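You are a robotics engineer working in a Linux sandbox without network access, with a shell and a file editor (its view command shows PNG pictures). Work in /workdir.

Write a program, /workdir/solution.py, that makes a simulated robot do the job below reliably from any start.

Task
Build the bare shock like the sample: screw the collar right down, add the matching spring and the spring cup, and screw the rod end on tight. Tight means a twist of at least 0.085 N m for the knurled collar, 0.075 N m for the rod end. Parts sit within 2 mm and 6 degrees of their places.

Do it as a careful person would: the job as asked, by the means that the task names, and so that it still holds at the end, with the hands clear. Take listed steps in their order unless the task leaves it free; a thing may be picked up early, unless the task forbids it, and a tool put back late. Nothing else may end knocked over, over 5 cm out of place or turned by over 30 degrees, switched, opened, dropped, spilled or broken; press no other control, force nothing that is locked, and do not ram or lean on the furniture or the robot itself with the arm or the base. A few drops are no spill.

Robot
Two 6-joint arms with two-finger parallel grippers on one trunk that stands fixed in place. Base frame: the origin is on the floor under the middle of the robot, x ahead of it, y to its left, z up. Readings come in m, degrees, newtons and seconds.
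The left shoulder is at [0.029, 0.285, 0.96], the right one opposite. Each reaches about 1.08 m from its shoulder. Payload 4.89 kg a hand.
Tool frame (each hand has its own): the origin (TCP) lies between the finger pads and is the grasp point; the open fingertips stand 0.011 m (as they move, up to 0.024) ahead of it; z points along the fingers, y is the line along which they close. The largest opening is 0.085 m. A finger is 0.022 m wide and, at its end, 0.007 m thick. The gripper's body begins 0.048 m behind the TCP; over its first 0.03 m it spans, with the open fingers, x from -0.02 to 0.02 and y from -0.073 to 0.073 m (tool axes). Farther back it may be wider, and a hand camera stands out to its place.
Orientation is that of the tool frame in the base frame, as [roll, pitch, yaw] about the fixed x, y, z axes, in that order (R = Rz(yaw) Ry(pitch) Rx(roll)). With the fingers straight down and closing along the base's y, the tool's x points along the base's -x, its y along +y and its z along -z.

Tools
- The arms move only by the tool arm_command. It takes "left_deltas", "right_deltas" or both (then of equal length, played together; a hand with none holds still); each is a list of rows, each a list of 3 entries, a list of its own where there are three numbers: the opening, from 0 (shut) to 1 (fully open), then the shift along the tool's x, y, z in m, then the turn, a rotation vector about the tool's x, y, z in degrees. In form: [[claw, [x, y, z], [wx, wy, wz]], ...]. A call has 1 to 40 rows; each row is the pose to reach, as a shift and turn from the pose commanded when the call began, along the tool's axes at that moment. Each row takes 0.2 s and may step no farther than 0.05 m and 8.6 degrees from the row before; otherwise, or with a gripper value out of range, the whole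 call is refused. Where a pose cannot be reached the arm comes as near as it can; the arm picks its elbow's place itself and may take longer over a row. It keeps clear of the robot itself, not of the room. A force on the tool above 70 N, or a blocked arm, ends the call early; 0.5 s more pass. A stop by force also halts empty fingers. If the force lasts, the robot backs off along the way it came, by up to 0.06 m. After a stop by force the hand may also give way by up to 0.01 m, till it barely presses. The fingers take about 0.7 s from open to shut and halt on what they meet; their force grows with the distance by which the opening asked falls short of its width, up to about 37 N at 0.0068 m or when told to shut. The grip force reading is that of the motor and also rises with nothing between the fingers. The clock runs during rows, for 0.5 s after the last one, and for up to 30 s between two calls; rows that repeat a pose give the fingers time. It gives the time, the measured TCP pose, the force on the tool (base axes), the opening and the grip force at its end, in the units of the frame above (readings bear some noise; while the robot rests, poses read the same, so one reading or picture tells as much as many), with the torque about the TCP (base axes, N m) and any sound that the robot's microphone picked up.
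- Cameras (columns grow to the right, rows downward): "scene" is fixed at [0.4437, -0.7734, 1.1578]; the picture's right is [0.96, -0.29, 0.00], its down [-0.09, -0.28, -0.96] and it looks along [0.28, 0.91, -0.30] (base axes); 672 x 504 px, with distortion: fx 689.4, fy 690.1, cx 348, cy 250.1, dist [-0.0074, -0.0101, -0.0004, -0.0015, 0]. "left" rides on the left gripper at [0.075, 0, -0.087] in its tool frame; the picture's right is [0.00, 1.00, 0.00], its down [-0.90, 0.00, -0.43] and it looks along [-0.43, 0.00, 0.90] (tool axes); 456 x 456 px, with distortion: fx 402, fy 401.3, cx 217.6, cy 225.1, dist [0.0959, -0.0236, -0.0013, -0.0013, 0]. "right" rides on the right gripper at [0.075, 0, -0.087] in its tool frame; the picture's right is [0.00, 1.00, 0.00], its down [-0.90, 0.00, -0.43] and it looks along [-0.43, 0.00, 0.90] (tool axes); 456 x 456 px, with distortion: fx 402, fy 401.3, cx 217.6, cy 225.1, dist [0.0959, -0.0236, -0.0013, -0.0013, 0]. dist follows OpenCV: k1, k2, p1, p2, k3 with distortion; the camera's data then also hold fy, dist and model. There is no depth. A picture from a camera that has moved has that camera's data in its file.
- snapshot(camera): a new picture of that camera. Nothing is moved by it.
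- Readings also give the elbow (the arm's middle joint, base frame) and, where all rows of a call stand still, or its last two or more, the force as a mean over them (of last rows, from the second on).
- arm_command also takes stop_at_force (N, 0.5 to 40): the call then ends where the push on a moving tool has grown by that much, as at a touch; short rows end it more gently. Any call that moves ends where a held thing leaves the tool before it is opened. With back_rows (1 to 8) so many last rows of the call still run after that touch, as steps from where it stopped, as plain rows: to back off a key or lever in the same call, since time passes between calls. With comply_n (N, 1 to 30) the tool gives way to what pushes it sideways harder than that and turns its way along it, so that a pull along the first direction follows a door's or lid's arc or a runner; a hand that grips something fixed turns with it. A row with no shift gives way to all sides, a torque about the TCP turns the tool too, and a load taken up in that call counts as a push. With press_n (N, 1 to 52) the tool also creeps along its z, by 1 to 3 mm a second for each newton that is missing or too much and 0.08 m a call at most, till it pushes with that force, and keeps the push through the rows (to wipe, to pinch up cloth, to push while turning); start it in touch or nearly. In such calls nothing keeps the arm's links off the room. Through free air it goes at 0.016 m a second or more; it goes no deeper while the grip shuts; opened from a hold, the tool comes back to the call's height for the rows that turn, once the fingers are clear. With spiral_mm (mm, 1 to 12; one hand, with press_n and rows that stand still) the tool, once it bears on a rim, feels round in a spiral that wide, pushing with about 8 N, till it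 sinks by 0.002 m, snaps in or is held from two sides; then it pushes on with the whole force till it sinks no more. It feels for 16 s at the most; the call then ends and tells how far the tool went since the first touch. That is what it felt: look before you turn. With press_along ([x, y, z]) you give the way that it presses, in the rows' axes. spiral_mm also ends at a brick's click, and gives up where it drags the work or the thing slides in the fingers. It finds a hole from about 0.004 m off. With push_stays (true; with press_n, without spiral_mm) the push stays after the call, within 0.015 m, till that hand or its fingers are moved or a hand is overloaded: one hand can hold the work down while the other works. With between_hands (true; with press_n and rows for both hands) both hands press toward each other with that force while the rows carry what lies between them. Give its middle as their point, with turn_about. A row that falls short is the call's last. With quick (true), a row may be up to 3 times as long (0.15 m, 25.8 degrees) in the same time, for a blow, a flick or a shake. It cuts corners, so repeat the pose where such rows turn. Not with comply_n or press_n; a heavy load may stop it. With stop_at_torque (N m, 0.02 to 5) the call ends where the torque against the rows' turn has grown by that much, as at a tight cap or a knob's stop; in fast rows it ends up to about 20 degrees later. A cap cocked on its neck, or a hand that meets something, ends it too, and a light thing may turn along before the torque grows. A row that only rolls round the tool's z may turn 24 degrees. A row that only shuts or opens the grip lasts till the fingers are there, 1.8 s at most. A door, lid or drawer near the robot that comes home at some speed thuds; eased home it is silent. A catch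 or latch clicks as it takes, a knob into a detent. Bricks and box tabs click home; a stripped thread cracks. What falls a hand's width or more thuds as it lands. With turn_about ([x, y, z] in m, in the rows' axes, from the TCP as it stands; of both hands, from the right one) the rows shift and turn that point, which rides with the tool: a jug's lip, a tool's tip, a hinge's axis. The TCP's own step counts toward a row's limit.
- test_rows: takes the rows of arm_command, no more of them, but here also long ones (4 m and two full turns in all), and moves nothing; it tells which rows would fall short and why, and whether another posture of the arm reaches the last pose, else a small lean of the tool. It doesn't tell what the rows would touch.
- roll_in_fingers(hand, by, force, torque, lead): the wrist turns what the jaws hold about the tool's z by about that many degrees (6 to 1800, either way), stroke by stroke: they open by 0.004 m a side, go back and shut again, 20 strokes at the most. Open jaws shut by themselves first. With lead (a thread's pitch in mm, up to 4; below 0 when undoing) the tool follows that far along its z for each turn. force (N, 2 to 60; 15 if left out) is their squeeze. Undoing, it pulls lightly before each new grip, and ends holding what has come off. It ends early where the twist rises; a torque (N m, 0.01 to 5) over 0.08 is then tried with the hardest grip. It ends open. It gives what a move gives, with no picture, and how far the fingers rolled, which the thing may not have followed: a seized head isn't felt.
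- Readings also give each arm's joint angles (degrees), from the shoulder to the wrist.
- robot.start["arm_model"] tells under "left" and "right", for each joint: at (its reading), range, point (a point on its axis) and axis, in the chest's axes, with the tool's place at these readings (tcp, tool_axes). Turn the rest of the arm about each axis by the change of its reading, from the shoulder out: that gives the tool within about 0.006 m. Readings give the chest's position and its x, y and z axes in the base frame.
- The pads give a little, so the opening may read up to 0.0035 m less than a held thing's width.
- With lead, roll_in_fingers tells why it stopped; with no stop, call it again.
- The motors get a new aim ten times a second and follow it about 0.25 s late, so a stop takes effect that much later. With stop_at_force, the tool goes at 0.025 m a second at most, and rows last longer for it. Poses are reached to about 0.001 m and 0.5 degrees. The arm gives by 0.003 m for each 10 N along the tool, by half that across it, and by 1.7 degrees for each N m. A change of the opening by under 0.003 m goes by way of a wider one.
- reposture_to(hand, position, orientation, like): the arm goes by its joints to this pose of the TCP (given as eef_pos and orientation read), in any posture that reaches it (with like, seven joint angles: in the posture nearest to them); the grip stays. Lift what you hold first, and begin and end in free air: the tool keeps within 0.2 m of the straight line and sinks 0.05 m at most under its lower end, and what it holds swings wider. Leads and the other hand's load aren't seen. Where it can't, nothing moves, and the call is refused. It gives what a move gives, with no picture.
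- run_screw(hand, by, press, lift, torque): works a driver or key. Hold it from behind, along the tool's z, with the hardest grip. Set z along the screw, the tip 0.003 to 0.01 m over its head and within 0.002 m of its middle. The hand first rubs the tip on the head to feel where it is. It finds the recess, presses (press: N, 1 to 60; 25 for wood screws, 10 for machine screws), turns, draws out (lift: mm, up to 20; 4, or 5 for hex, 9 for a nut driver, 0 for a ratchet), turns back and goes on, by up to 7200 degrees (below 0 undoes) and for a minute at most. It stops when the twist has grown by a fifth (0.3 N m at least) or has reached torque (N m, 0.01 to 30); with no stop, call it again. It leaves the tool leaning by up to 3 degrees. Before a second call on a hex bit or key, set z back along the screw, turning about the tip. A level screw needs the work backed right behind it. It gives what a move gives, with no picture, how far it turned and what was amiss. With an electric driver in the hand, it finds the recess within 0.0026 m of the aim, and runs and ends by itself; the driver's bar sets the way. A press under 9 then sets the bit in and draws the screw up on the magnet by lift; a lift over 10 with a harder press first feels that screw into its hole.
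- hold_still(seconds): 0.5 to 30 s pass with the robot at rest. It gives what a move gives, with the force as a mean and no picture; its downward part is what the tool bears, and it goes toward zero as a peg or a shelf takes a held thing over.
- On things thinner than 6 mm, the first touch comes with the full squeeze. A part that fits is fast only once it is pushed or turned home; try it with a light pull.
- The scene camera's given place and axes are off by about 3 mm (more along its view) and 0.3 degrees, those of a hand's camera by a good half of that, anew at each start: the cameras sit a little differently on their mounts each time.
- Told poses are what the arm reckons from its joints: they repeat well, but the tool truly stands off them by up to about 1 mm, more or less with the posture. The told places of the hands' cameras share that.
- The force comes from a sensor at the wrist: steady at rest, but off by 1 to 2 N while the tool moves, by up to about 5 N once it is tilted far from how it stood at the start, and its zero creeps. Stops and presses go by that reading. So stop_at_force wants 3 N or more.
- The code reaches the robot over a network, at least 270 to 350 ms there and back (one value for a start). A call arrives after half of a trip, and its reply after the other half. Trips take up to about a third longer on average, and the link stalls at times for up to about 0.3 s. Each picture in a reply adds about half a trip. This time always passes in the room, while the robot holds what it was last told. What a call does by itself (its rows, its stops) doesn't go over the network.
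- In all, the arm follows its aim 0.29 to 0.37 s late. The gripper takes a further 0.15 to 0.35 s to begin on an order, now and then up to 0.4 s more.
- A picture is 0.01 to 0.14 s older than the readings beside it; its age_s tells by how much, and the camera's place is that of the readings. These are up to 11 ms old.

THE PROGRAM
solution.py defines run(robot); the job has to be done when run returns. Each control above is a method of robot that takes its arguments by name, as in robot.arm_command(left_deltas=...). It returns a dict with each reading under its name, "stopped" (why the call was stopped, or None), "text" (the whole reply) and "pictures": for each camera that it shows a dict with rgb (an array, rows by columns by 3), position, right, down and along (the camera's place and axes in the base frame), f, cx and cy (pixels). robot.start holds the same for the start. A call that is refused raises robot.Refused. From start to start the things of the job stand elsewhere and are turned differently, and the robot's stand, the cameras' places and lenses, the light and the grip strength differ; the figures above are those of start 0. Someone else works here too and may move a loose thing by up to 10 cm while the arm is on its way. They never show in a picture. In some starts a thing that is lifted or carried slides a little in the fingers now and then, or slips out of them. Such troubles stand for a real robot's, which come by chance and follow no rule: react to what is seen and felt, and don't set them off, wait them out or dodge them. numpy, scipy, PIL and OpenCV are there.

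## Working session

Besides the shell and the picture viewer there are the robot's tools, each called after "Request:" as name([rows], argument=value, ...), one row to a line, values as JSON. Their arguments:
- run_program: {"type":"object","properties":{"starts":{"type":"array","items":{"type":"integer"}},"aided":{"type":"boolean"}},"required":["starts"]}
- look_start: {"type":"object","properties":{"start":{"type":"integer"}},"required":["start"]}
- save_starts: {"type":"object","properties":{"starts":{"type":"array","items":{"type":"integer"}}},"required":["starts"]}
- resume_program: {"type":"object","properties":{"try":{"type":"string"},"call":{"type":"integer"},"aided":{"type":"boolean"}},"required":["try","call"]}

Start 0 reads:
time: 0.0
left_eef_pos: [0.6412, 0.1498, 1.0152]
left_orientation: [-180.0, 0.0, -180.0]
left_ft_force: [0.0, 0.0, 0.0]
left_ft_torque: [0.0, 0.0, 0.0]
left_grip_width: 0.0851
left_grip_force: 0.1
left_joint angles: [12.8, 20.4, 0.0, 84.6, 105.0, 90.0, 12.8]
left_elbow: [0.2029, 0.3802, 1.358]
right_eef_pos: [0.5524, -0.3388, 1.0603]
right_orientation: [-180.0, 0.1, -180.0]
right_ft_force: [0.0, 0.0, 0.0]
right_ft_torque: [0.0, 0.0, 0.0]
right_grip_width: 0.0851
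right_grip_force: 0.1
right_joint angles: [-6.2, -0.4, 0.0, 102.5, 102.2, 90.0, -6.2]
right_elbow: [0.0581, -0.4131, 1.385]
chest position: [-0.0, -0.0001, 0.96]
chest axes: [[1.0, -0.0002, 0.0], [0.0002, 1.0, 0.0], [0.0, 0.0, 1.0]]
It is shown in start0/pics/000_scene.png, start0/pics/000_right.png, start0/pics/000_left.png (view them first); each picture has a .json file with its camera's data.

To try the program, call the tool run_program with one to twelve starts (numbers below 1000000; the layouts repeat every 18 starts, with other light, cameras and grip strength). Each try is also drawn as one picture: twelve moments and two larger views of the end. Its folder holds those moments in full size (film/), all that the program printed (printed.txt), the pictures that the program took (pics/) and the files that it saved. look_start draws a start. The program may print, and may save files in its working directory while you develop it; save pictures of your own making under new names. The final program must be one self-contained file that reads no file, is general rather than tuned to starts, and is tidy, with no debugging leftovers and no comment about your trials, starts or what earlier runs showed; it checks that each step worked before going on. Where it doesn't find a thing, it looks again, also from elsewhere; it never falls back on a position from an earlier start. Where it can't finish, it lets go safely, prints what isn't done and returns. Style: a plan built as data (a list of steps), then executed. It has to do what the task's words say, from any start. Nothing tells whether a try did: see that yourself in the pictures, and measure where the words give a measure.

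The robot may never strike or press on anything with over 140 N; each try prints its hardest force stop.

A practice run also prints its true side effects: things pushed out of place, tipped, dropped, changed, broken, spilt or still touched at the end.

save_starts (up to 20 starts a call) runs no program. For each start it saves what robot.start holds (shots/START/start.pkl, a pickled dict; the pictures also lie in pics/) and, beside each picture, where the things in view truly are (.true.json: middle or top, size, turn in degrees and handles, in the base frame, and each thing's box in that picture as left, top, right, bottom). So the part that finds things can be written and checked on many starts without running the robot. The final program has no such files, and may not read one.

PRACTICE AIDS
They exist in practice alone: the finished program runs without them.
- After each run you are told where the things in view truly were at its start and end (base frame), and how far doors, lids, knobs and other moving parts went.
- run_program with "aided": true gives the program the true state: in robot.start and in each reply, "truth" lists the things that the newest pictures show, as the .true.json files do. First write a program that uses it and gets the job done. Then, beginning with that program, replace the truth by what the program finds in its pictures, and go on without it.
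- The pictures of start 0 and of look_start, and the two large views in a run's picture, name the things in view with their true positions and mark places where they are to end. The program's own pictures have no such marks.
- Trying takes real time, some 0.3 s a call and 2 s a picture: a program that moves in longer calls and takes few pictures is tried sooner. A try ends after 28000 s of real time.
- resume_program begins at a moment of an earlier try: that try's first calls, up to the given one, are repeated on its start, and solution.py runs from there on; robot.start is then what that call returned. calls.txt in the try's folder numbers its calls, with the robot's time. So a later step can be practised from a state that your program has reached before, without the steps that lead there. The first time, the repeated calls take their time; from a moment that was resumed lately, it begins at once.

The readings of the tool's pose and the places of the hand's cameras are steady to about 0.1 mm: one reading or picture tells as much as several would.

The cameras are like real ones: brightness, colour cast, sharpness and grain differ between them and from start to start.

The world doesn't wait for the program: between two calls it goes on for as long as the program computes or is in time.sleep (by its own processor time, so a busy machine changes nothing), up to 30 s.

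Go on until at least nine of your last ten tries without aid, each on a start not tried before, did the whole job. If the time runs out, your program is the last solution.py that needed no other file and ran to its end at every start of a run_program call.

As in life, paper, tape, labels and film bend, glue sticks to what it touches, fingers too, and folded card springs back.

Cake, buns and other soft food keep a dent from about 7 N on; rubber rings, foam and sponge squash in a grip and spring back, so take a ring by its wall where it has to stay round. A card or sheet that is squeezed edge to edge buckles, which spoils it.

```bash
cd /workdir; ls -laR . | head -50; cat start0/pics/*.json; nproc; free -g
```

```text
.:
total 16
drwxr-xr-x  4 agent agent 4096 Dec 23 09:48 .
drwxr-xr-x 22 root  root  4096 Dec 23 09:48 ..
drwxr-xr-x  2 agent agent 4096 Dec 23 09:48 pics
drwxr-xr-x  3 agent agent 4096 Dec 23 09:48 start0

./pics:
total 8
drwxr-xr-x 2 agent agent 4096 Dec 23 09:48 .
drwxr-xr-x 4 agent agent 4096 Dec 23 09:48 ..

./start0:
total 12
drwxr-xr-x 3 agent agent 4096 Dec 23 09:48 .
drwxr-xr-x 4 agent agent 4096 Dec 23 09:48 ..
drwxr-xr-x 2 agent agent 4096 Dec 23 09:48 pics

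./start0/pics:
total 1056
drwxr-xr-x 2 agent agent   4096 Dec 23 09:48 .
drwxr-xr-x 3 agent agent   4096 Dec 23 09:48 ..
-rw-r--r-- 1 agent agent    275 Jan  1  1970 000_left.json
-rw-r--r-- 1 agent agent 271646 Jan  1  1970 000_left.png
-rw-r--r-- 1 agent agent    275 Jan  1  1970 000_right.json
-rw-r--r-- 1 agent agent 238363 Jan  1  1970 000_right.png
-rw-r--r-- 1 agent agent    278 Jan  1  1970 000_scene.json
-rw-r--r-- 1 agent agent 543642 Jan  1  1970 000_scene.png
{"position": [0.5659, 0.1503, 1.1029], "right": [0.0003, 1.0, -0.0008], "down": [0.9028, 0.0001, 0.4302], "along": [0.4302, -0.0008, -0.9028], "f": 402.0, "cx": 217.6, "cy": 225.1, "fy": 401.3, "dist": [0.0959, -0.0236, -0.0013, -0.0013, 0], "model": "radial", "age_s": 0.07}{"position": [0.4779, -0.3391, 1.1463], "right": [0.0002, 1.0, -0.0001], "down": [0.9024, -0.0, 0.4309], "along": [0.4309, -0.0002, -0.9024], "f": 402.0, "cx": 217.6, "cy": 225.1, "fy": 401.3, "dist": [0.0959, -0.0236, -0.0013, -0.0013, 0], "model": "radial", "age_s": 0.088}{"position": [0.4437, -0.7734, 1.1578], "right": [0.9573, -0.289, 0.0], "down": [-0.0856, -0.2837, -0.9551], "along": [0.276, 0.9143, -0.2963], "f": 689.4, "cx": 348.0, "cy": 250.1, "fy": 690.1, "dist": [-0.0074, -0.0101, -0.0004, -0.0015, 0], "model": "radial", "age_s": 0.071}2
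               total        used        free      shared  buff/cache   available
Mem:               3           0           3           0           0           3
Swap:              0           0           0
```

View /workdir/start0/pics/000_scene.png

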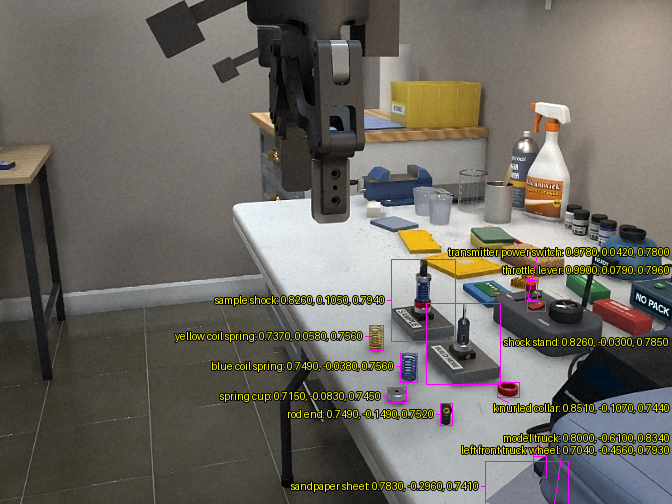

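View /workdir/start0/pics/000_left.png

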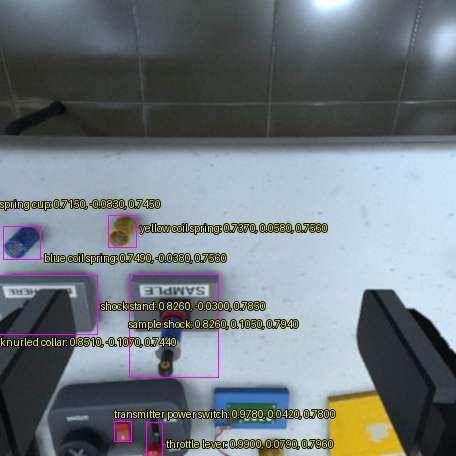

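View /workdir/start0/pics/000_right.png

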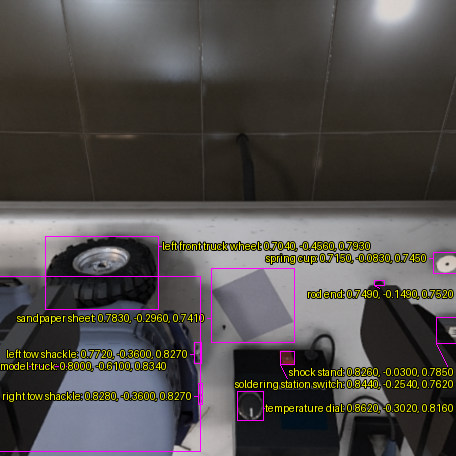

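Request:
save_starts(starts=[0,1,2,3,4,5,6,7,8,9,10,11,12,13,14,15,16,17])

```text
shots/0: start.pkl, pics/000_scene.true.json, pics/000_right.true.json, pics/000_left.true.json
shots/1: start.pkl, pics/000_scene.true.json, pics/000_right.true.json, pics/000_left.true.json
shots/2: start.pkl, pics/000_scene.true.json, pics/000_right.true.json, pics/000_left.true.json
shots/3: start.pkl, pics/000_scene.true.json, pics/000_right.true.json, pics/000_left.true.json
shots/4: start.pkl, pics/000_scene.true.json, pics/000_right.true.json, pics/000_left.true.json
shots/5: start.pkl, pics/000_scene.true.json, pics/000_right.true.json, pics/000_left.true.json
shots/6: start.pkl, pics/000_scene.true.json, pics/000_right.true.json, pics/000_left.true.json
shots/7: start.pkl, pics/000_scene.true.json, pics/000_right.true.json, pics/000_left.true.json
shots/8: start.pkl, pics/000_scene.true.json, pics/000_right.true.json, pics/000_left.true.json
shots/9: start.pkl, pics/000_scene.true.json, pics/000_right.true.json, pics/000_left.true.json
shots/10: start.pkl, pics/000_scene.true.json, pics/000_right.true.json, pics/000_left.true.json
shots/11: start.pkl, pics/000_scene.true.json, pics/000_right.true.json, pics/000_left.true.json
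shots/12: start.pkl, pics/000_scene.true.json, pics/000_right.true.json, pics/000_left.true.json
shots/13: start.pkl, pics/000_scene.true.json, pics/000_right.true.json, pics/000_left.true.json
shots/14: start.pkl, pics/000_scene.true.json, pics/000_right.true.json, pics/000_left.true.json
shots/15: start.pkl, pics/000_scene.true.json, pics/000_right.true.json, pics/000_left.true.json
shots/16: start.pkl, pics/000_scene.true.json, pics/000_right.true.json, pics/000_left.true.json
shots/17: start.pkl, pics/000_scene.true.json, pics/000_right.true.json, pics/000_left.true.json
```

```bash
cd /workdir; ls shots/0/pics; cat shots/0/pics/000_scene.true.json; echo; python3 -c "
import pickle,pprint
d=pickle.load(open('shots/0/start.pkl','rb'))
for k,v in d.items():
    if k=='pictures':
        for c,p in v.items(): print(c,{a:(b if a!='rgb' else b.shape) for a,b in p.items()})
    else: print(k, v)
"; python3 -V; pip list 2>/dev/null
```

```text
000_left.json
000_left.png
000_left.true.json
000_right.json
000_right.png
000_right.true.json
000_scene.json
000_scene.png
000_scene.true.json
{"time_s": 0.0, "things": [{"name": "blue coil spring", "centre": [0.749, -0.038, 0.756], "size": [0.02, 0.02, 0.032], "yaw": -113.0, "tilt": 0, "foot_top_z": [0.74, 0.772], "box": [400, 353, 417, 382]}, {"name": "spring cup", "centre": [0.715, -0.083, 0.745], "size": [0.023, 0.023, 0.011], "yaw": -104.0, "tilt": 0, "foot_top_z": [0.74, 0.751], "box": [387, 387, 406, 402]}, {"name": "knurled collar", "centre": [0.851, -0.107, 0.744], "size": [0.025, 0.025, 0.008], "yaw": -81.0, "tilt": 0, "foot_top_z": [0.74, 0.748], "box": [497, 382, 519, 397]}, {"name": "rod end", "centre": [0.749, -0.149, 0.752], "size": [0.013, 0.011, 0.024], "yaw": 161.0, "tilt": 0, "foot_top_z": [0.74, 0.763], "box": [440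, 403, 452, 425]}, {"name": "yellow coil spring", "centre": [0.737, 0.058, 0.756], "size": [0.02, 0.02, 0.032], "yaw": -20.0, "tilt": 0, "foot_top_z": [0.74, 0.772], "box": [369, 325, 383, 350]}, {"name": "sample shock", "centre": [0.826, 0.105, 0.794], "size": [0.09, 0.064, 0.107], "yaw": -90.0, "tilt": 0, "foot_top_z": [0.74, 0.847], "box": [391, 259, 455, 341]}, {"name": "left tow shackle", "centre": [0.772, -0.36, 0.827], "moves": "turns", "axis": [1.0, 0.0, 0.0], "pivot": [0.772, -0.36, 0.836], "now": 0.0, "shut_open": [0.0, 100.0]}, {"name": "left front truck wheel", "centre": [0.704, -0.456, 0.793], "moves": "turns", "axis": [-1.0, 0.0, 0.0], "pivot": [0.704, -0.456, 0.793], "now": 0.0, "shut_open": [0.0, 360.0], "box": [553, 510, 570, 513]}, {"name": "right tow shackle", "centre": [0.828, -0.36, 0.827], "moves": "turns", "axis": [1.0, 0.0, 0.0], "pivot": [0.828, -0.36, 0.836], "now": 0.0, "shut_open": [0.0, 100.0]}, {"name": "shock stand", "centre": [0.826, -0.03, 0.785], "size": [0.09, 0.064, 0.09], "yaw": -90.0, "tilt": 0, "foot_top_z": [0.74, 0.83], "box": [426, 303, 500, 384]}, {"name": "temperature dial", "centre": [0.862, -0.302, 0.816], "handles": [[0.861, -0.302, 0.818]], "moves": "turns", "axis": [0.75, 0.0, -0.66], "pivot": [0.868, -0.302, 0.811], "now": 0.0, "shut_open": [0.0, 240.0]}, {"name": "sandpaper sheet", "centre": [0.783, -0.296, 0.741], "corners": [[0.839, -0.306, 0.74], [0.806, -0.244, 0.74], [0.727, -0.287, 0.74], [0.76, -0.348, 0.74]], "top_z": 0.741, "own_corners": [[0.806, -0.244, 0.74], [0.727, -0.287, 0.74], [0.76, -0.348, 0.74], [0.839, -0.306, 0.74]], "lies_open": 1.0, "box": [485, 461, 568, 513]}, {"name": "throttle lever", "centre": [0.99, 0.079, 0.796], "moves": "slides", "axis": [1.0, 0.07, 0.0], "now": -0.0, "shut_open": [-0.022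, 0.022], "box": [525, 280, 537, 300]}, {"name": "model truck", "centre": [0.8, -0.61, 0.834], "size": [0.505, 0.208, 0.116], "yaw": -90.0, "tilt": 0, "foot_top_z": [0.776, 0.892], "box": [533, 456, 546, 477]}, {"name": "transmitter power switch", "centre": [0.978, 0.042, 0.78], "moves": "turns", "axis": [-0.07, 1.0, 0.0], "pivot": [0.978, 0.042, 0.778], "now": -12.0, "shut_open": [-12.0, 12.0], "box": [527, 301, 545, 311]}, {"name": "soldering station switch", "centre": [0.844, -0.254, 0.762], "moves": "turns", "axis": [0.0, 1.0, 0.0], "pivot": [0.846, -0.254, 0.763], "now": -12.0, "shut_open": [-12.0, 12.0]}]}
stopped None
text time: 0.0
left_eef_pos: [0.6412, 0.1498, 1.0152]
left_orientation: [-180.0, 0.0, -180.0]
left_ft_force: [0.0, 0.0, 0.0]
left_ft_torque: [0.0, 0.0, 0.0]
left_grip_width: 0.0851
left_grip_force: 0.1
left_joint angles: [12.8, 20.4, 0.0, 84.6, 105.0, 90.0, 12.8]
left_elbow: [0.2029, 0.3802, 1.358]
right_eef_pos: [0.5524, -0.3388, 1.0603]
right_orientation: [-180.0, 0.1, -180.0]
right_ft_force: [0.0, 0.0, 0.0]
right_ft_torque: [0.0, 0.0, 0.0]
right_grip_width: 0.0851
right_grip_force: 0.1
right_joint angles: [-6.2, -0.4, 0.0, 102.5, 102.2, 90.0, -6.2]
right_elbow: [0.0581, -0.4131, 1.385]
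chest position: [-0.0, -0.0001, 0.96]
chest axes: [[1.0, -0.0002, 0.0], [0.0002, 1.0, 0.0], [0.0, 0.0, 1.0]]
time 0.0
left_eef_pos [0.6412, 0.1498, 1.0152]
left_orientation [-180.0, 0.0, -180.0]
left_ft_force [0.0, 0.0, 0.0]
left_ft_torque [0.0, 0.0, 0.0]
left_grip_width 0.0851
left_grip_force 0.1
left_joint angles [12.8, 20.4, 0.0, 84.6, 105.0, 90.0, 12.8]
left_elbow [0.2029, 0.3802, 1.358]
right_eef_pos [0.5524, -0.3388, 1.0603]
right_orientation [-180.0, 0.1, -180.0]
right_ft_force [0.0, 0.0, 0.0]
right_ft_torque [0.0, 0.0, 0.0]
right_grip_width 0.0851
right_grip_force 0.1
right_joint angles [-6.2, -0.4, 0.0, 102.5, 102.2, 90.0, -6.2]
right_elbow [0.0581, -0.4131, 1.385]
chest position [-0.0, -0.0001, 0.96]
chest axes [[1.0, -0.0002, 0.0], [0.0002, 1.0, 0.0], [0.0, 0.0, 1.0]]
scene {'position': array([ 0.4437, -0.7734,  1.1578]), 'right': array([ 0.9573, -0.289 ,  0.    ]), 'down': array([-0.0856, -0.2837, -0.9551]), 'along': array([ 0.276 ,  0.9143, -0.2963]), 'f': 689.4, 'cx': 348.0, 'cy': 250.1, 'fy': 690.1, 'dist': array([-0.0074, -0.0101, -0.0004, -0.0015,  0.    ]), 'model': 'radial', 'age_s': 0.071, 'rgb': (504, 672, 3)}
right {'position': array([ 0.4779, -0.3391,  1.1463]), 'right': array([ 2.e-04,  1.e+00, -1.e-04]), 'down': array([ 0.9024, -0.    ,  0.4309]), 'along': array([ 4.309e-01, -2.000e-04, -9.024e-01]), 'f': 402.0, 'cx': 217.6, 'cy': 225.1, 'fy': 401.3, 'dist': array([ 0.0959, -0.0236, -0.0013, -0.0013,  0.    ]), 'model': 'radial', 'age_s': 0.088, 'rgb': (456, 456, 3)}
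left {'position': array([0.5659, 0.1503, 1.1029]), 'right': array([ 3.e-04,  1.e+00, -8.e-04]), 'down': array([9.028e-01, 1.000e-04, 4.302e-01]), 'along': array([ 4.302e-01, -8.000e-04, -9.028e-01]), 'f': 402.0, 'cx': 217.6, 'cy': 225.1, 'fy': 401.3, 'dist': array([ 0.0959, -0.0236, -0.0013, -0.0013,  0.    ]), 'model': 'radial', 'age_s': 0.07, 'rgb': (456, 456, 3)}
arm_model {'left': {'at': [12.85, 20.37, 0.0, 84.58, 104.96, 89.98, 12.82], 'range': [[-170.0, 170.0], [-95.0, 112.0], [0.0, 0.0], [2.0, 164.0], [-66.0, 273.0], [-170.0, 170.0], [-175.0, 175.0]], 'point': [[0.06, 0.42, 0.0], [0.0293, 0.2855, 0.0], [0.0293, 0.2855, 0.0], [0.2027, 0.3803, 0.3984], [0.5719, 0.2961, 0.2973], [0.5437, 0.1723, 0.2973], [0.6412, 0.15, 0.1973]], 'axis': [[0.0, 0.0, -1.0], [0.2223, 0.975, 0.0], [0.0, 0.0, 0.0], [0.2223, 0.975, 0.0], [-0.2223, -0.975, 0.0], [0.975, -0.2223, 0.0001], [-0.0001, 0.0003, 1.0]], 'slides': [False, False, False, False, False, False, False], 'tcp': [0.6412, 0.1499, 0.0553], 'tool_axes': [[-1.0, 0.0004, -0.0001], [0.0004, 1.0, -0.0003], [0.0001, -0.0003, -1.0]]}, 'right': {'at': [-6.21, -0.36, 0.0, 102.52, 102.22, 89.99, -6.18], 'range': [[-170.0, 170.0], [-95.0, 112.0], [0.0, 0.0], [2.0, 164.0], [-66.0, 273.0], [-170.0, 170.0], [-175.0, 175.0]], 'point': [[0.06, -0.42, 0.0], [0.0749, -0.2828, 0.0], [0.0749, -0.2828, 0.0], [0.0581, -0.4128, 0.425], [0.4391, -0.4542, 0.3424], [0.4528, -0.3279, 0.3424], [0.5523, -0.3387, 0.2425]], 'axis': [[0.0, 0.0, 1.0], [0.1081, 0.9941, 0.0], [0.0, 0.0, 0.0], [0.1081, 0.9941, 0.0], [-0.1081, -0.9941, 0.0], [-0.9941, 0.1081, -0.0009], [0.001, 0.0001, -1.0]], 'slides': [False, False, False, False, False, False, False], 'tcp': [0.5525, -0.3387, 0.1004], 'tool_axes': [[-1.0, 0.0005, -0.001], [0.0005, 1.0, 0.0001], [0.001, 0.0001,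 -1.0]]}}
Python 3.13.15
```

```bash
cd /workdir; python3 -c "
import json,pickle
names=['shock stand','sample shock','knurled collar','spring cup','rod end']
for s in range(18):
    T={}
    for c in ['scene','left','right']:
        for t in json.load(open(f'shots/{s}/pics/000_{c}.true.json'))['things']: T.setdefault(t['name'],t)
    d=pickle.load(open(f'shots/{s}/start.pkl','rb'))
    print(s,d['left_eef_pos'],d['right_eef_pos'],d['chest position'],d['pictures']['scene']['position'])
    for n,t in T.items():
        if n in names or 'spring' in n: print('   ',n,t['centre'],t['size'],t['yaw'],t['foot_top_z'])
    print('   other:',[n for n in T if not( n in names or 'spring' in n)])
"
python3 -c "
from PIL import Image
for k in range(3):
    W=Image.new('RGB',(672*3,504*2))
    for i in range(6):
        W.paste(Image.open(f'shots/{k*6+i}/pics/000_scene.png'),((i%3)*672,(i//3)*504))
    W.save(f'/tmp/m{k}.png')
"; python3 -c "import cv2,scipy,numpy;print(cv2.__version__,scipy.__version__,numpy.__version__)"
```

```text
0 [0.6412, 0.1498, 1.0152] [0.5524, -0.3388, 1.0603] [-0.0, -0.0001, 0.96] [ 0.4437 -0.7734  1.1578]
    blue coil spring [0.749, -0.038, 0.756] [0.02, 0.02, 0.032] -113.0 [0.74, 0.772]
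    spring cup [0.715, -0.083, 0.745] [0.023, 0.023, 0.011] -104.0 [0.74, 0.751]
    knurled collar [0.851, -0.107, 0.744] [0.025, 0.025, 0.008] -81.0 [0.74, 0.748]
    rod end [0.749, -0.149, 0.752] [0.013, 0.011, 0.024] 161.0 [0.74, 0.763]
    yellow coil spring [0.737, 0.058, 0.756] [0.02, 0.02, 0.032] -20.0 [0.74, 0.772]
    sample shock [0.826, 0.105, 0.794] [0.09, 0.064, 0.107] -90.0 [0.74, 0.847]
    shock stand [0.826, -0.03, 0.785] [0.09, 0.064, 0.09] -90.0 [0.74, 0.83]
   other: ['left tow shackle', 'left front truck wheel', 'right tow shackle', 'temperature dial', 'sandpaper sheet', 'throttle lever', 'model truck', 'transmitter power switch', 'soldering station switch']
1 [0.6531, 0.2469, 1.0783] [0.575, -0.3374, 0.9895] [-0.0002, -0.0002, 0.9601] [1.0324 0.6358 1.0686]
    blue coil spring [0.765, -0.052, 0.756] [0.02, 0.02, 0.032] 178.0 [0.74, 0.772]
    spring cup [0.729, 0.045, 0.745] [0.023, 0.023, 0.011] -133.0 [0.74, 0.751]
    knurled collar [0.795, -0.143, 0.744] [0.025, 0.025, 0.008] -127.0 [0.74, 0.748]
    rod end [0.802, -0.012, 0.752] [0.013, 0.011, 0.024] -166.0 [0.74, 0.763]
    yellow coil spring [0.787, 0.058, 0.756] [0.02, 0.02, 0.032] -20.0 [0.74, 0.772]
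    sample shock [0.876, 0.105, 0.794] [0.09, 0.064, 0.107] -90.0 [0.74, 0.847]
   other: ['left front truck wheel', 'left tow shackle', 'left steering knuckle', 'tie rod', 'right tow shackle', 'sandpaper sheet', 'temperature dial', 'soldering station switch', 'model truck', 'right steering knuckle']
2 [0.6914, 0.2759, 0.997] [0.5337, -0.1706, 1.0771] [-0.0, -0.0, 0.9601] [1.1627 0.6227 1.1988]
    blue coil spring [0.804, 0.091, 0.756] [0.02, 0.02, 0.032] 35.0 [0.74, 0.772]
    spring cup [0.769, 0.003, 0.745] [0.023, 0.023, 0.011] -84.0 [0.74, 0.751]
    knurled collar [0.894, -0.047, 0.744] [0.025, 0.025, 0.008] 153.0 [0.74, 0.748]
    rod end [0.807, -0.011, 0.752] [0.013, 0.011, 0.024] 110.0 [0.74, 0.763]
    yellow coil spring [0.787, 0.158, 0.756] [0.02, 0.02, 0.032] -20.0 [0.74, 0.772]
    sample shock [0.876, 0.205, 0.794] [0.09, 0.064, 0.107] -90.0 [0.74, 0.847]
    shock stand [0.876, 0.07, 0.785] [0.09, 0.064, 0.09] -90.0 [0.74, 0.83]
   other: ['left tow shackle', 'left front truck wheel', 'throttle lever', 'left steering knuckle', 'transmitter power switch', 'lamp board jig', 'right tow shackle', 'tie rod', 'transmitter battery']
3 [0.6952, 0.1936, 1.0033] [0.6294, -0.3668, 1.0266] [0.0, -0.0001, 0.9598] [ 1.0914 -0.6631  1.0664]
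    blue coil spring [0.727, 0.11, 0.756] [0.02, 0.02, 0.032] -9.0 [0.74, 0.772]
    spring cup [0.695, -0.084, 0.745] [0.023, 0.023, 0.011] 21.0 [0.74, 0.751]
    knurled collar [0.798, -0.146, 0.744] [0.025, 0.025, 0.008] -117.0 [0.74, 0.748]
    rod end [0.702, -0.048, 0.752] [0.013, 0.011, 0.024] 5.0 [0.74, 0.763]
    yellow coil spring [0.737, 0.058, 0.756] [0.02, 0.02, 0.032] -20.0 [0.74, 0.772]
    sample shock [0.826, 0.105, 0.794] [0.09, 0.064, 0.107] -90.0 [0.74, 0.847]
    shock stand [0.826, -0.03, 0.785] [0.09, 0.064, 0.09] -90.0 [0.74, 0.83]
   other: ['left tow shackle', 'left front truck wheel', 'temperature dial', 'sandpaper sheet', 'model truck', 'truck body shell', 'soldering station switch', 'throttle lever', 'lamp board jig']
4 [0.5169, 0.2172, 1.0842] [0.7003, -0.3555, 1.0324] [0.0002, 0.0002, 0.9599] [ 0.3392 -0.7641  1.1905]
    blue coil spring [0.783, 0.086, 0.756] [0.02, 0.02, 0.032] -70.0 [0.74, 0.772]
    spring cup [0.765, 0.01, 0.745] [0.023, 0.023, 0.011] -160.0 [0.74, 0.751]
    knurled collar [0.91, -0.046, 0.744] [0.025, 0.025, 0.008] -60.0 [0.74, 0.748]
    rod end [0.81, -0.034, 0.752] [0.013, 0.011, 0.024] 144.0 [0.74, 0.763]
    yellow coil spring [0.787, 0.158, 0.756] [0.02, 0.02, 0.032] -20.0 [0.74, 0.772]
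   other: ['left front truck wheel', 'truck body shell', 'model truck', 'right tow shackle', 'battery pack', 'temperature dial', 'sandpaper sheet', 'soldering station switch', 'soldering station']
5 [0.5391, 0.1555, 1.0635] [0.6083, -0.217, 1.0269] [-0.0001, -0.0001, 0.96] [1.2864 0.3597 1.0978]
    blue coil spring [0.741, -0.037, 0.756] [0.02, 0.02, 0.032] 150.0 [0.74, 0.772]
    spring cup [0.796, 0.049, 0.745] [0.023, 0.023, 0.011] 41.0 [0.74, 0.751]
    knurled collar [0.821, -0.099, 0.744] [0.025, 0.025, 0.008] -103.0 [0.74, 0.748]
    rod end [0.89, -0.095, 0.752] [0.013, 0.011, 0.024] 134.0 [0.74, 0.763]
    yellow coil spring [0.787, 0.108, 0.756] [0.02, 0.02, 0.032] -20.0 [0.74, 0.772]
   other: ['left tow shackle', 'left front truck wheel', 'left steering knuckle', 'right tow shackle', 'tie rod', 'sandpaper sheet', 'temperature dial', 'soldering station switch', 'soldering station', 'model truck']
6 [0.6709, 0.3503, 1.0906] [0.602, -0.2842, 1.0655] [-0.0001, -0.0001, 0.9601] [ 1.4138 -0.7996  1.3874]
    blue coil spring [0.79, 0.072, 0.756] [0.02, 0.02, 0.032] 161.0 [0.74, 0.772]
    spring cup [0.851, 0.015, 0.745] [0.023, 0.023, 0.011] -106.0 [0.74, 0.751]
    knurled collar [0.824, -0.04, 0.744] [0.025, 0.025, 0.008] -161.0 [0.74, 0.748]
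    rod end [0.813, 0.0, 0.752] [0.013, 0.011, 0.024] 116.0 [0.74, 0.763]
   other: ['left tow shackle', 'left front truck wheel', 'right tow shackle', 'sandpaper sheet', 'temperature dial']
7 [0.5695, 0.1681, 1.0393] [0.5669, -0.2105, 1.0272] [0.0002, 0.0, 0.9599] [ 0.3401 -0.675   1.0461]
    blue coil spring [0.708, 0.067, 0.756] [0.02, 0.02, 0.032] -77.0 [0.74, 0.772]
    spring cup [0.729, -0.004, 0.745] [0.023, 0.023, 0.011] -169.0 [0.74, 0.751]
    knurled collar [0.889, -0.092, 0.744] [0.025, 0.025, 0.008] 117.0 [0.74, 0.748]
    rod end [0.813, -0.062, 0.752] [0.013, 0.011, 0.024] -109.0 [0.74, 0.763]
    yellow coil spring [0.737, 0.108, 0.756] [0.02, 0.02, 0.032] -20.0 [0.74, 0.772]
    sample shock [0.826, 0.155, 0.794] [0.09, 0.064, 0.107] -90.0 [0.74, 0.847]
    shock stand [0.826, 0.02, 0.785] [0.09, 0.064, 0.09] -90.0 [0.74, 0.83]
   other: ['left tow shackle', 'left front truck wheel', 'right tow shackle', 'tie rod', 'sandpaper sheet', 'temperature dial', 'soldering station switch', 'soldering station', 'model truck']
8 [0.5968, 0.1924, 1.0698] [0.5938, -0.2057, 1.0917] [-0.0001, -0.0001, 0.96] [1.223  0.4794 1.1544]
    blue coil spring [0.766, 0.015, 0.756] [0.02, 0.02, 0.032] 111.0 [0.74, 0.772]
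    spring cup [0.906, -0.027, 0.745] [0.023, 0.023, 0.011] -84.0 [0.74, 0.751]
    knurled collar [0.806, -0.04, 0.744] [0.025, 0.025, 0.008] -8.0 [0.74, 0.748]
    rod end [0.817, 0.011, 0.752] [0.013, 0.011, 0.024] 141.0 [0.74, 0.763]
    yellow coil spring [0.787, 0.158, 0.756] [0.02, 0.02, 0.032] -20.0 [0.74, 0.772]
    sample shock [0.876, 0.205, 0.794] [0.09, 0.064, 0.107] -90.0 [0.74, 0.847]
    shock stand [0.876, 0.07, 0.785] [0.09, 0.064, 0.09] -90.0 [0.74, 0.83]
   other: ['left tow shackle', 'left front truck wheel', 'left steering knuckle', 'right tow shackle', 'tie rod', 'temperature dial', 'sandpaper sheet', 'soldering station switch']
9 [0.5168, 0.2158, 1.0532] [0.629, -0.2763, 1.0265] [-0.0, -0.0, 0.9601] [0.1841 0.5457 1.0375]
    blue coil spring [0.737, 0.139, 0.756] [0.02, 0.02, 0.032] -100.0 [0.74, 0.772]
    spring cup [0.765, 0.011, 0.745] [0.023, 0.023, 0.011] -35.0 [0.74, 0.751]
    knurled collar [0.92, -0.078, 0.744] [0.025, 0.025, 0.008] -56.0 [0.74, 0.748]
    rod end [0.872, -0.098, 0.752] [0.013, 0.011, 0.024] 16.0 [0.74, 0.763]
    yellow coil spring [0.787, 0.108, 0.756] [0.02, 0.02, 0.032] -20.0 [0.74, 0.772]
   other: ['left tow shackle', 'left front truck wheel', 'tie rod', 'right tow shackle', 'sandpaper sheet', 'temperature dial', 'soldering station switch', 'model truck', 'right steering knuckle', 'truck body shell', 'right front truck wheel']
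10 [0.6448, 0.2751, 1.062] [0.6205, -0.2194, 1.0254] [-0.0001, 0.0001, 0.9601] [ 1.0443 -0.5963  1.0485]
    blue coil spring [0.789, 0.046, 0.756] [0.02, 0.02, 0.032] 73.0 [0.74, 0.772]
    spring cup [0.729, 0.128, 0.745] [0.023, 0.023, 0.011] -161.0 [0.74, 0.751]
    knurled collar [0.81, -0.061, 0.744] [0.025, 0.025, 0.008] -164.0 [0.74, 0.748]
    rod end [0.76, -0.075, 0.752] [0.013, 0.011, 0.024] 71.0 [0.74, 0.763]
    yellow coil spring [0.787, 0.108, 0.756] [0.02, 0.02, 0.032] -20.0 [0.74, 0.772]
    sample shock [0.876, 0.155, 0.794] [0.09, 0.064, 0.107] -90.0 [0.74, 0.847]
    shock stand [0.876, 0.02, 0.785] [0.09, 0.064, 0.09] -90.0 [0.74, 0.83]
   other: ['left tow shackle', 'left front truck wheel', 'right tow shackle', 'sandpaper sheet', 'temperature dial', 'soldering station switch', 'soldering station', 'model truck', 'right front truck wheel']
11 [0.5886, 0.2435, 1.0171] [0.7127, -0.2593, 0.9988] [0.0, 0.0001, 0.96] [0.8218 0.6837 1.1519]
    blue coil spring [0.766, -0.105, 0.756] [0.02, 0.02, 0.032] -70.0 [0.74, 0.772]
    spring cup [0.772, 0.102, 0.745] [0.023, 0.023, 0.011] 22.0 [0.74, 0.751]
    knurled collar [0.774, -0.057, 0.744] [0.025, 0.025, 0.008] -146.0 [0.74, 0.748]
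    rod end [0.815, -0.079, 0.752] [0.013, 0.011, 0.024] -127.0 [0.74, 0.763]
   other: ['left tow shackle', 'right tow shackle', 'temperature dial', 'tie rod', 'sandpaper sheet', 'left front truck wheel', 'left steering knuckle', 'soldering station switch', 'small screw', 'soldering station', 'right steering knuckle', 'right front truck wheel']
12 [0.6062, 0.1953, 1.0888] [0.6203, -0.3901, 1.0905] [-0.0, 0.0001, 0.96] [0.8754 0.6513 1.2026]
    blue coil spring [0.81, -0.119, 0.756] [0.02, 0.02, 0.032] 12.0 [0.74, 0.772]
    spring cup [0.857, 0.008, 0.745] [0.023, 0.023, 0.011] -79.0 [0.74, 0.751]
    knurled collar [0.857, -0.107, 0.744] [0.025, 0.025, 0.008] 124.0 [0.74, 0.748]
    rod end [0.798, -0.044, 0.752] [0.013, 0.011, 0.024] 71.0 [0.74, 0.763]
    yellow coil spring [0.837, 0.058, 0.756] [0.02, 0.02, 0.032] -20.0 [0.74, 0.772]
   other: ['left front truck wheel', 'left tow shackle', 'left steering knuckle', 'tie rod', 'right tow shackle', 'truck body shell', 'model truck', 'battery pack', 'temperature dial', 'sandpaper sheet']
13 [0.676, 0.2651, 1.0172] [0.7295, -0.3268, 0.991] [0.0, 0.0002, 0.96] [ 1.0838 -0.6663  1.0577]
    blue coil spring [0.758, 0.002, 0.756] [0.02, 0.02, 0.032] 123.0 [0.74, 0.772]
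    spring cup [0.75, -0.066, 0.745] [0.023, 0.023, 0.011] -138.0 [0.74, 0.751]
    knurled collar [0.859, -0.137, 0.744] [0.025, 0.025, 0.008] -174.0 [0.74, 0.748]
    rod end [0.809, -0.109, 0.752] [0.013, 0.011, 0.024] 71.0 [0.74, 0.763]
    yellow coil spring [0.787, 0.058, 0.756] [0.02, 0.02, 0.032] -20.0 [0.74, 0.772]
    sample shock [0.876, 0.105, 0.794] [0.09, 0.064, 0.107] -90.0 [0.74, 0.847]
   other: ['left tow shackle', 'right tow shackle', 'left front truck wheel', 'temperature dial', 'sandpaper sheet', 'small screw', 'soldering station switch', 'soldering station', 'model truck', 'truck body shell']
14 [0.5463, 0.1252, 1.0734] [0.637, -0.361, 1.0382] [0.0001, 0.0001, 0.9598] [ 0.1812 -0.6578  1.1487]
    blue coil spring [0.712, -0.107, 0.756] [0.02, 0.02, 0.032] -118.0 [0.74, 0.772]
    spring cup [0.727, -0.055, 0.745] [0.023, 0.023, 0.011] -125.0 [0.74, 0.751]
    knurled collar [0.849, -0.138, 0.744] [0.025, 0.025, 0.008] -118.0 [0.74, 0.748]
    rod end [0.771, -0.094, 0.752] [0.013, 0.011, 0.024] 112.0 [0.74, 0.763]
    yellow coil spring [0.737, 0.058, 0.756] [0.02, 0.02, 0.032] -20.0 [0.74, 0.772]
    sample shock [0.826, 0.105, 0.794] [0.09, 0.064, 0.107] -90.0 [0.74, 0.847]
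   other: ['left tow shackle', 'left front truck wheel', 'temperature dial', 'sandpaper sheet', 'model truck', 'soldering station switch', 'truck body shell', 'soldering station']
15 [0.6245, 0.2745, 0.991] [0.5308, -0.1809, 1.0143] [-0.0001, -0.0, 0.96] [ 0.9264 -0.5658  1.1734]
    blue coil spring [0.714, 0.075, 0.756] [0.02, 0.02, 0.032] 1.0 [0.74, 0.772]
    spring cup [0.71, 0.024, 0.745] [0.023, 0.023, 0.011] -22.0 [0.74, 0.751]
    knurled collar [0.791, -0.029, 0.744] [0.025, 0.025, 0.008] -123.0 [0.74, 0.748]
    rod end [0.745, -0.018, 0.752] [0.013, 0.011, 0.024] 75.0 [0.74, 0.763]
    yellow coil spring [0.737, 0.158, 0.756] [0.02, 0.02, 0.032] -20.0 [0.74, 0.772]
    sample shock [0.826, 0.205, 0.794] [0.09, 0.064, 0.107] -90.0 [0.74, 0.847]
    shock stand [0.826, 0.07, 0.785] [0.09, 0.064, 0.09] -90.0 [0.74, 0.83]
   other: ['left tow shackle', 'left front truck wheel', 'right tow shackle', 'sandpaper sheet', 'temperature dial', 'soldering station switch', 'throttle lever', 'transmitter power switch', 'lamp board jig']
16 [0.5404, 0.1483, 1.0511] [0.5348, -0.286, 1.0294] [0.0001, 0.0, 0.9597] [0.9188 0.6148 1.1225]
    blue coil spring [0.772, 0.012, 0.756] [0.02, 0.02, 0.032] -79.0 [0.74, 0.772]
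    spring cup [0.893, -0.099, 0.745] [0.023, 0.023, 0.011] -95.0 [0.74, 0.751]
    knurled collar [0.804, -0.086, 0.744] [0.025, 0.025, 0.008] -107.0 [0.74, 0.748]
    rod end [0.735, -0.099, 0.752] [0.013, 0.011, 0.024] 19.0 [0.74, 0.763]
    yellow coil spring [0.787, 0.108, 0.756] [0.02, 0.02, 0.032] -20.0 [0.74, 0.772]
    sample shock [0.876, 0.155, 0.794] [0.09, 0.064, 0.107] -90.0 [0.74, 0.847]
   other: ['left front truck wheel', 'left tow shackle', 'left steering knuckle', 'tie rod', 'right tow shackle', 'sandpaper sheet', 'temperature dial', 'model truck']
17 [0.6949, 0.2988, 0.9875] [0.5236, -0.3291, 1.0506] [-0.0001, -0.0001, 0.9599] [1.2228 0.6139 1.1851]
    blue coil spring [0.829, -0.041, 0.756] [0.02, 0.02, 0.032] -167.0 [0.74, 0.772]
    spring cup [0.805, -0.103, 0.745] [0.023, 0.023, 0.011] 62.0 [0.74, 0.751]
    knurled collar [0.868, -0.132, 0.744] [0.025, 0.025, 0.008] -87.0 [0.74, 0.748]
    rod end [0.86, -0.077, 0.752] [0.013, 0.011, 0.024] 78.0 [0.74, 0.763]
    yellow coil spring [0.837, 0.058, 0.756] [0.02, 0.02, 0.032] -20.0 [0.74, 0.772]
    sample shock [0.926, 0.105, 0.794] [0.09, 0.064, 0.107] -90.0 [0.74, 0.847]
   other: ['left front truck wheel', 'left tow shackle', 'left steering knuckle', 'tie rod']
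4.12.0 1.16.1 2.3.5
```

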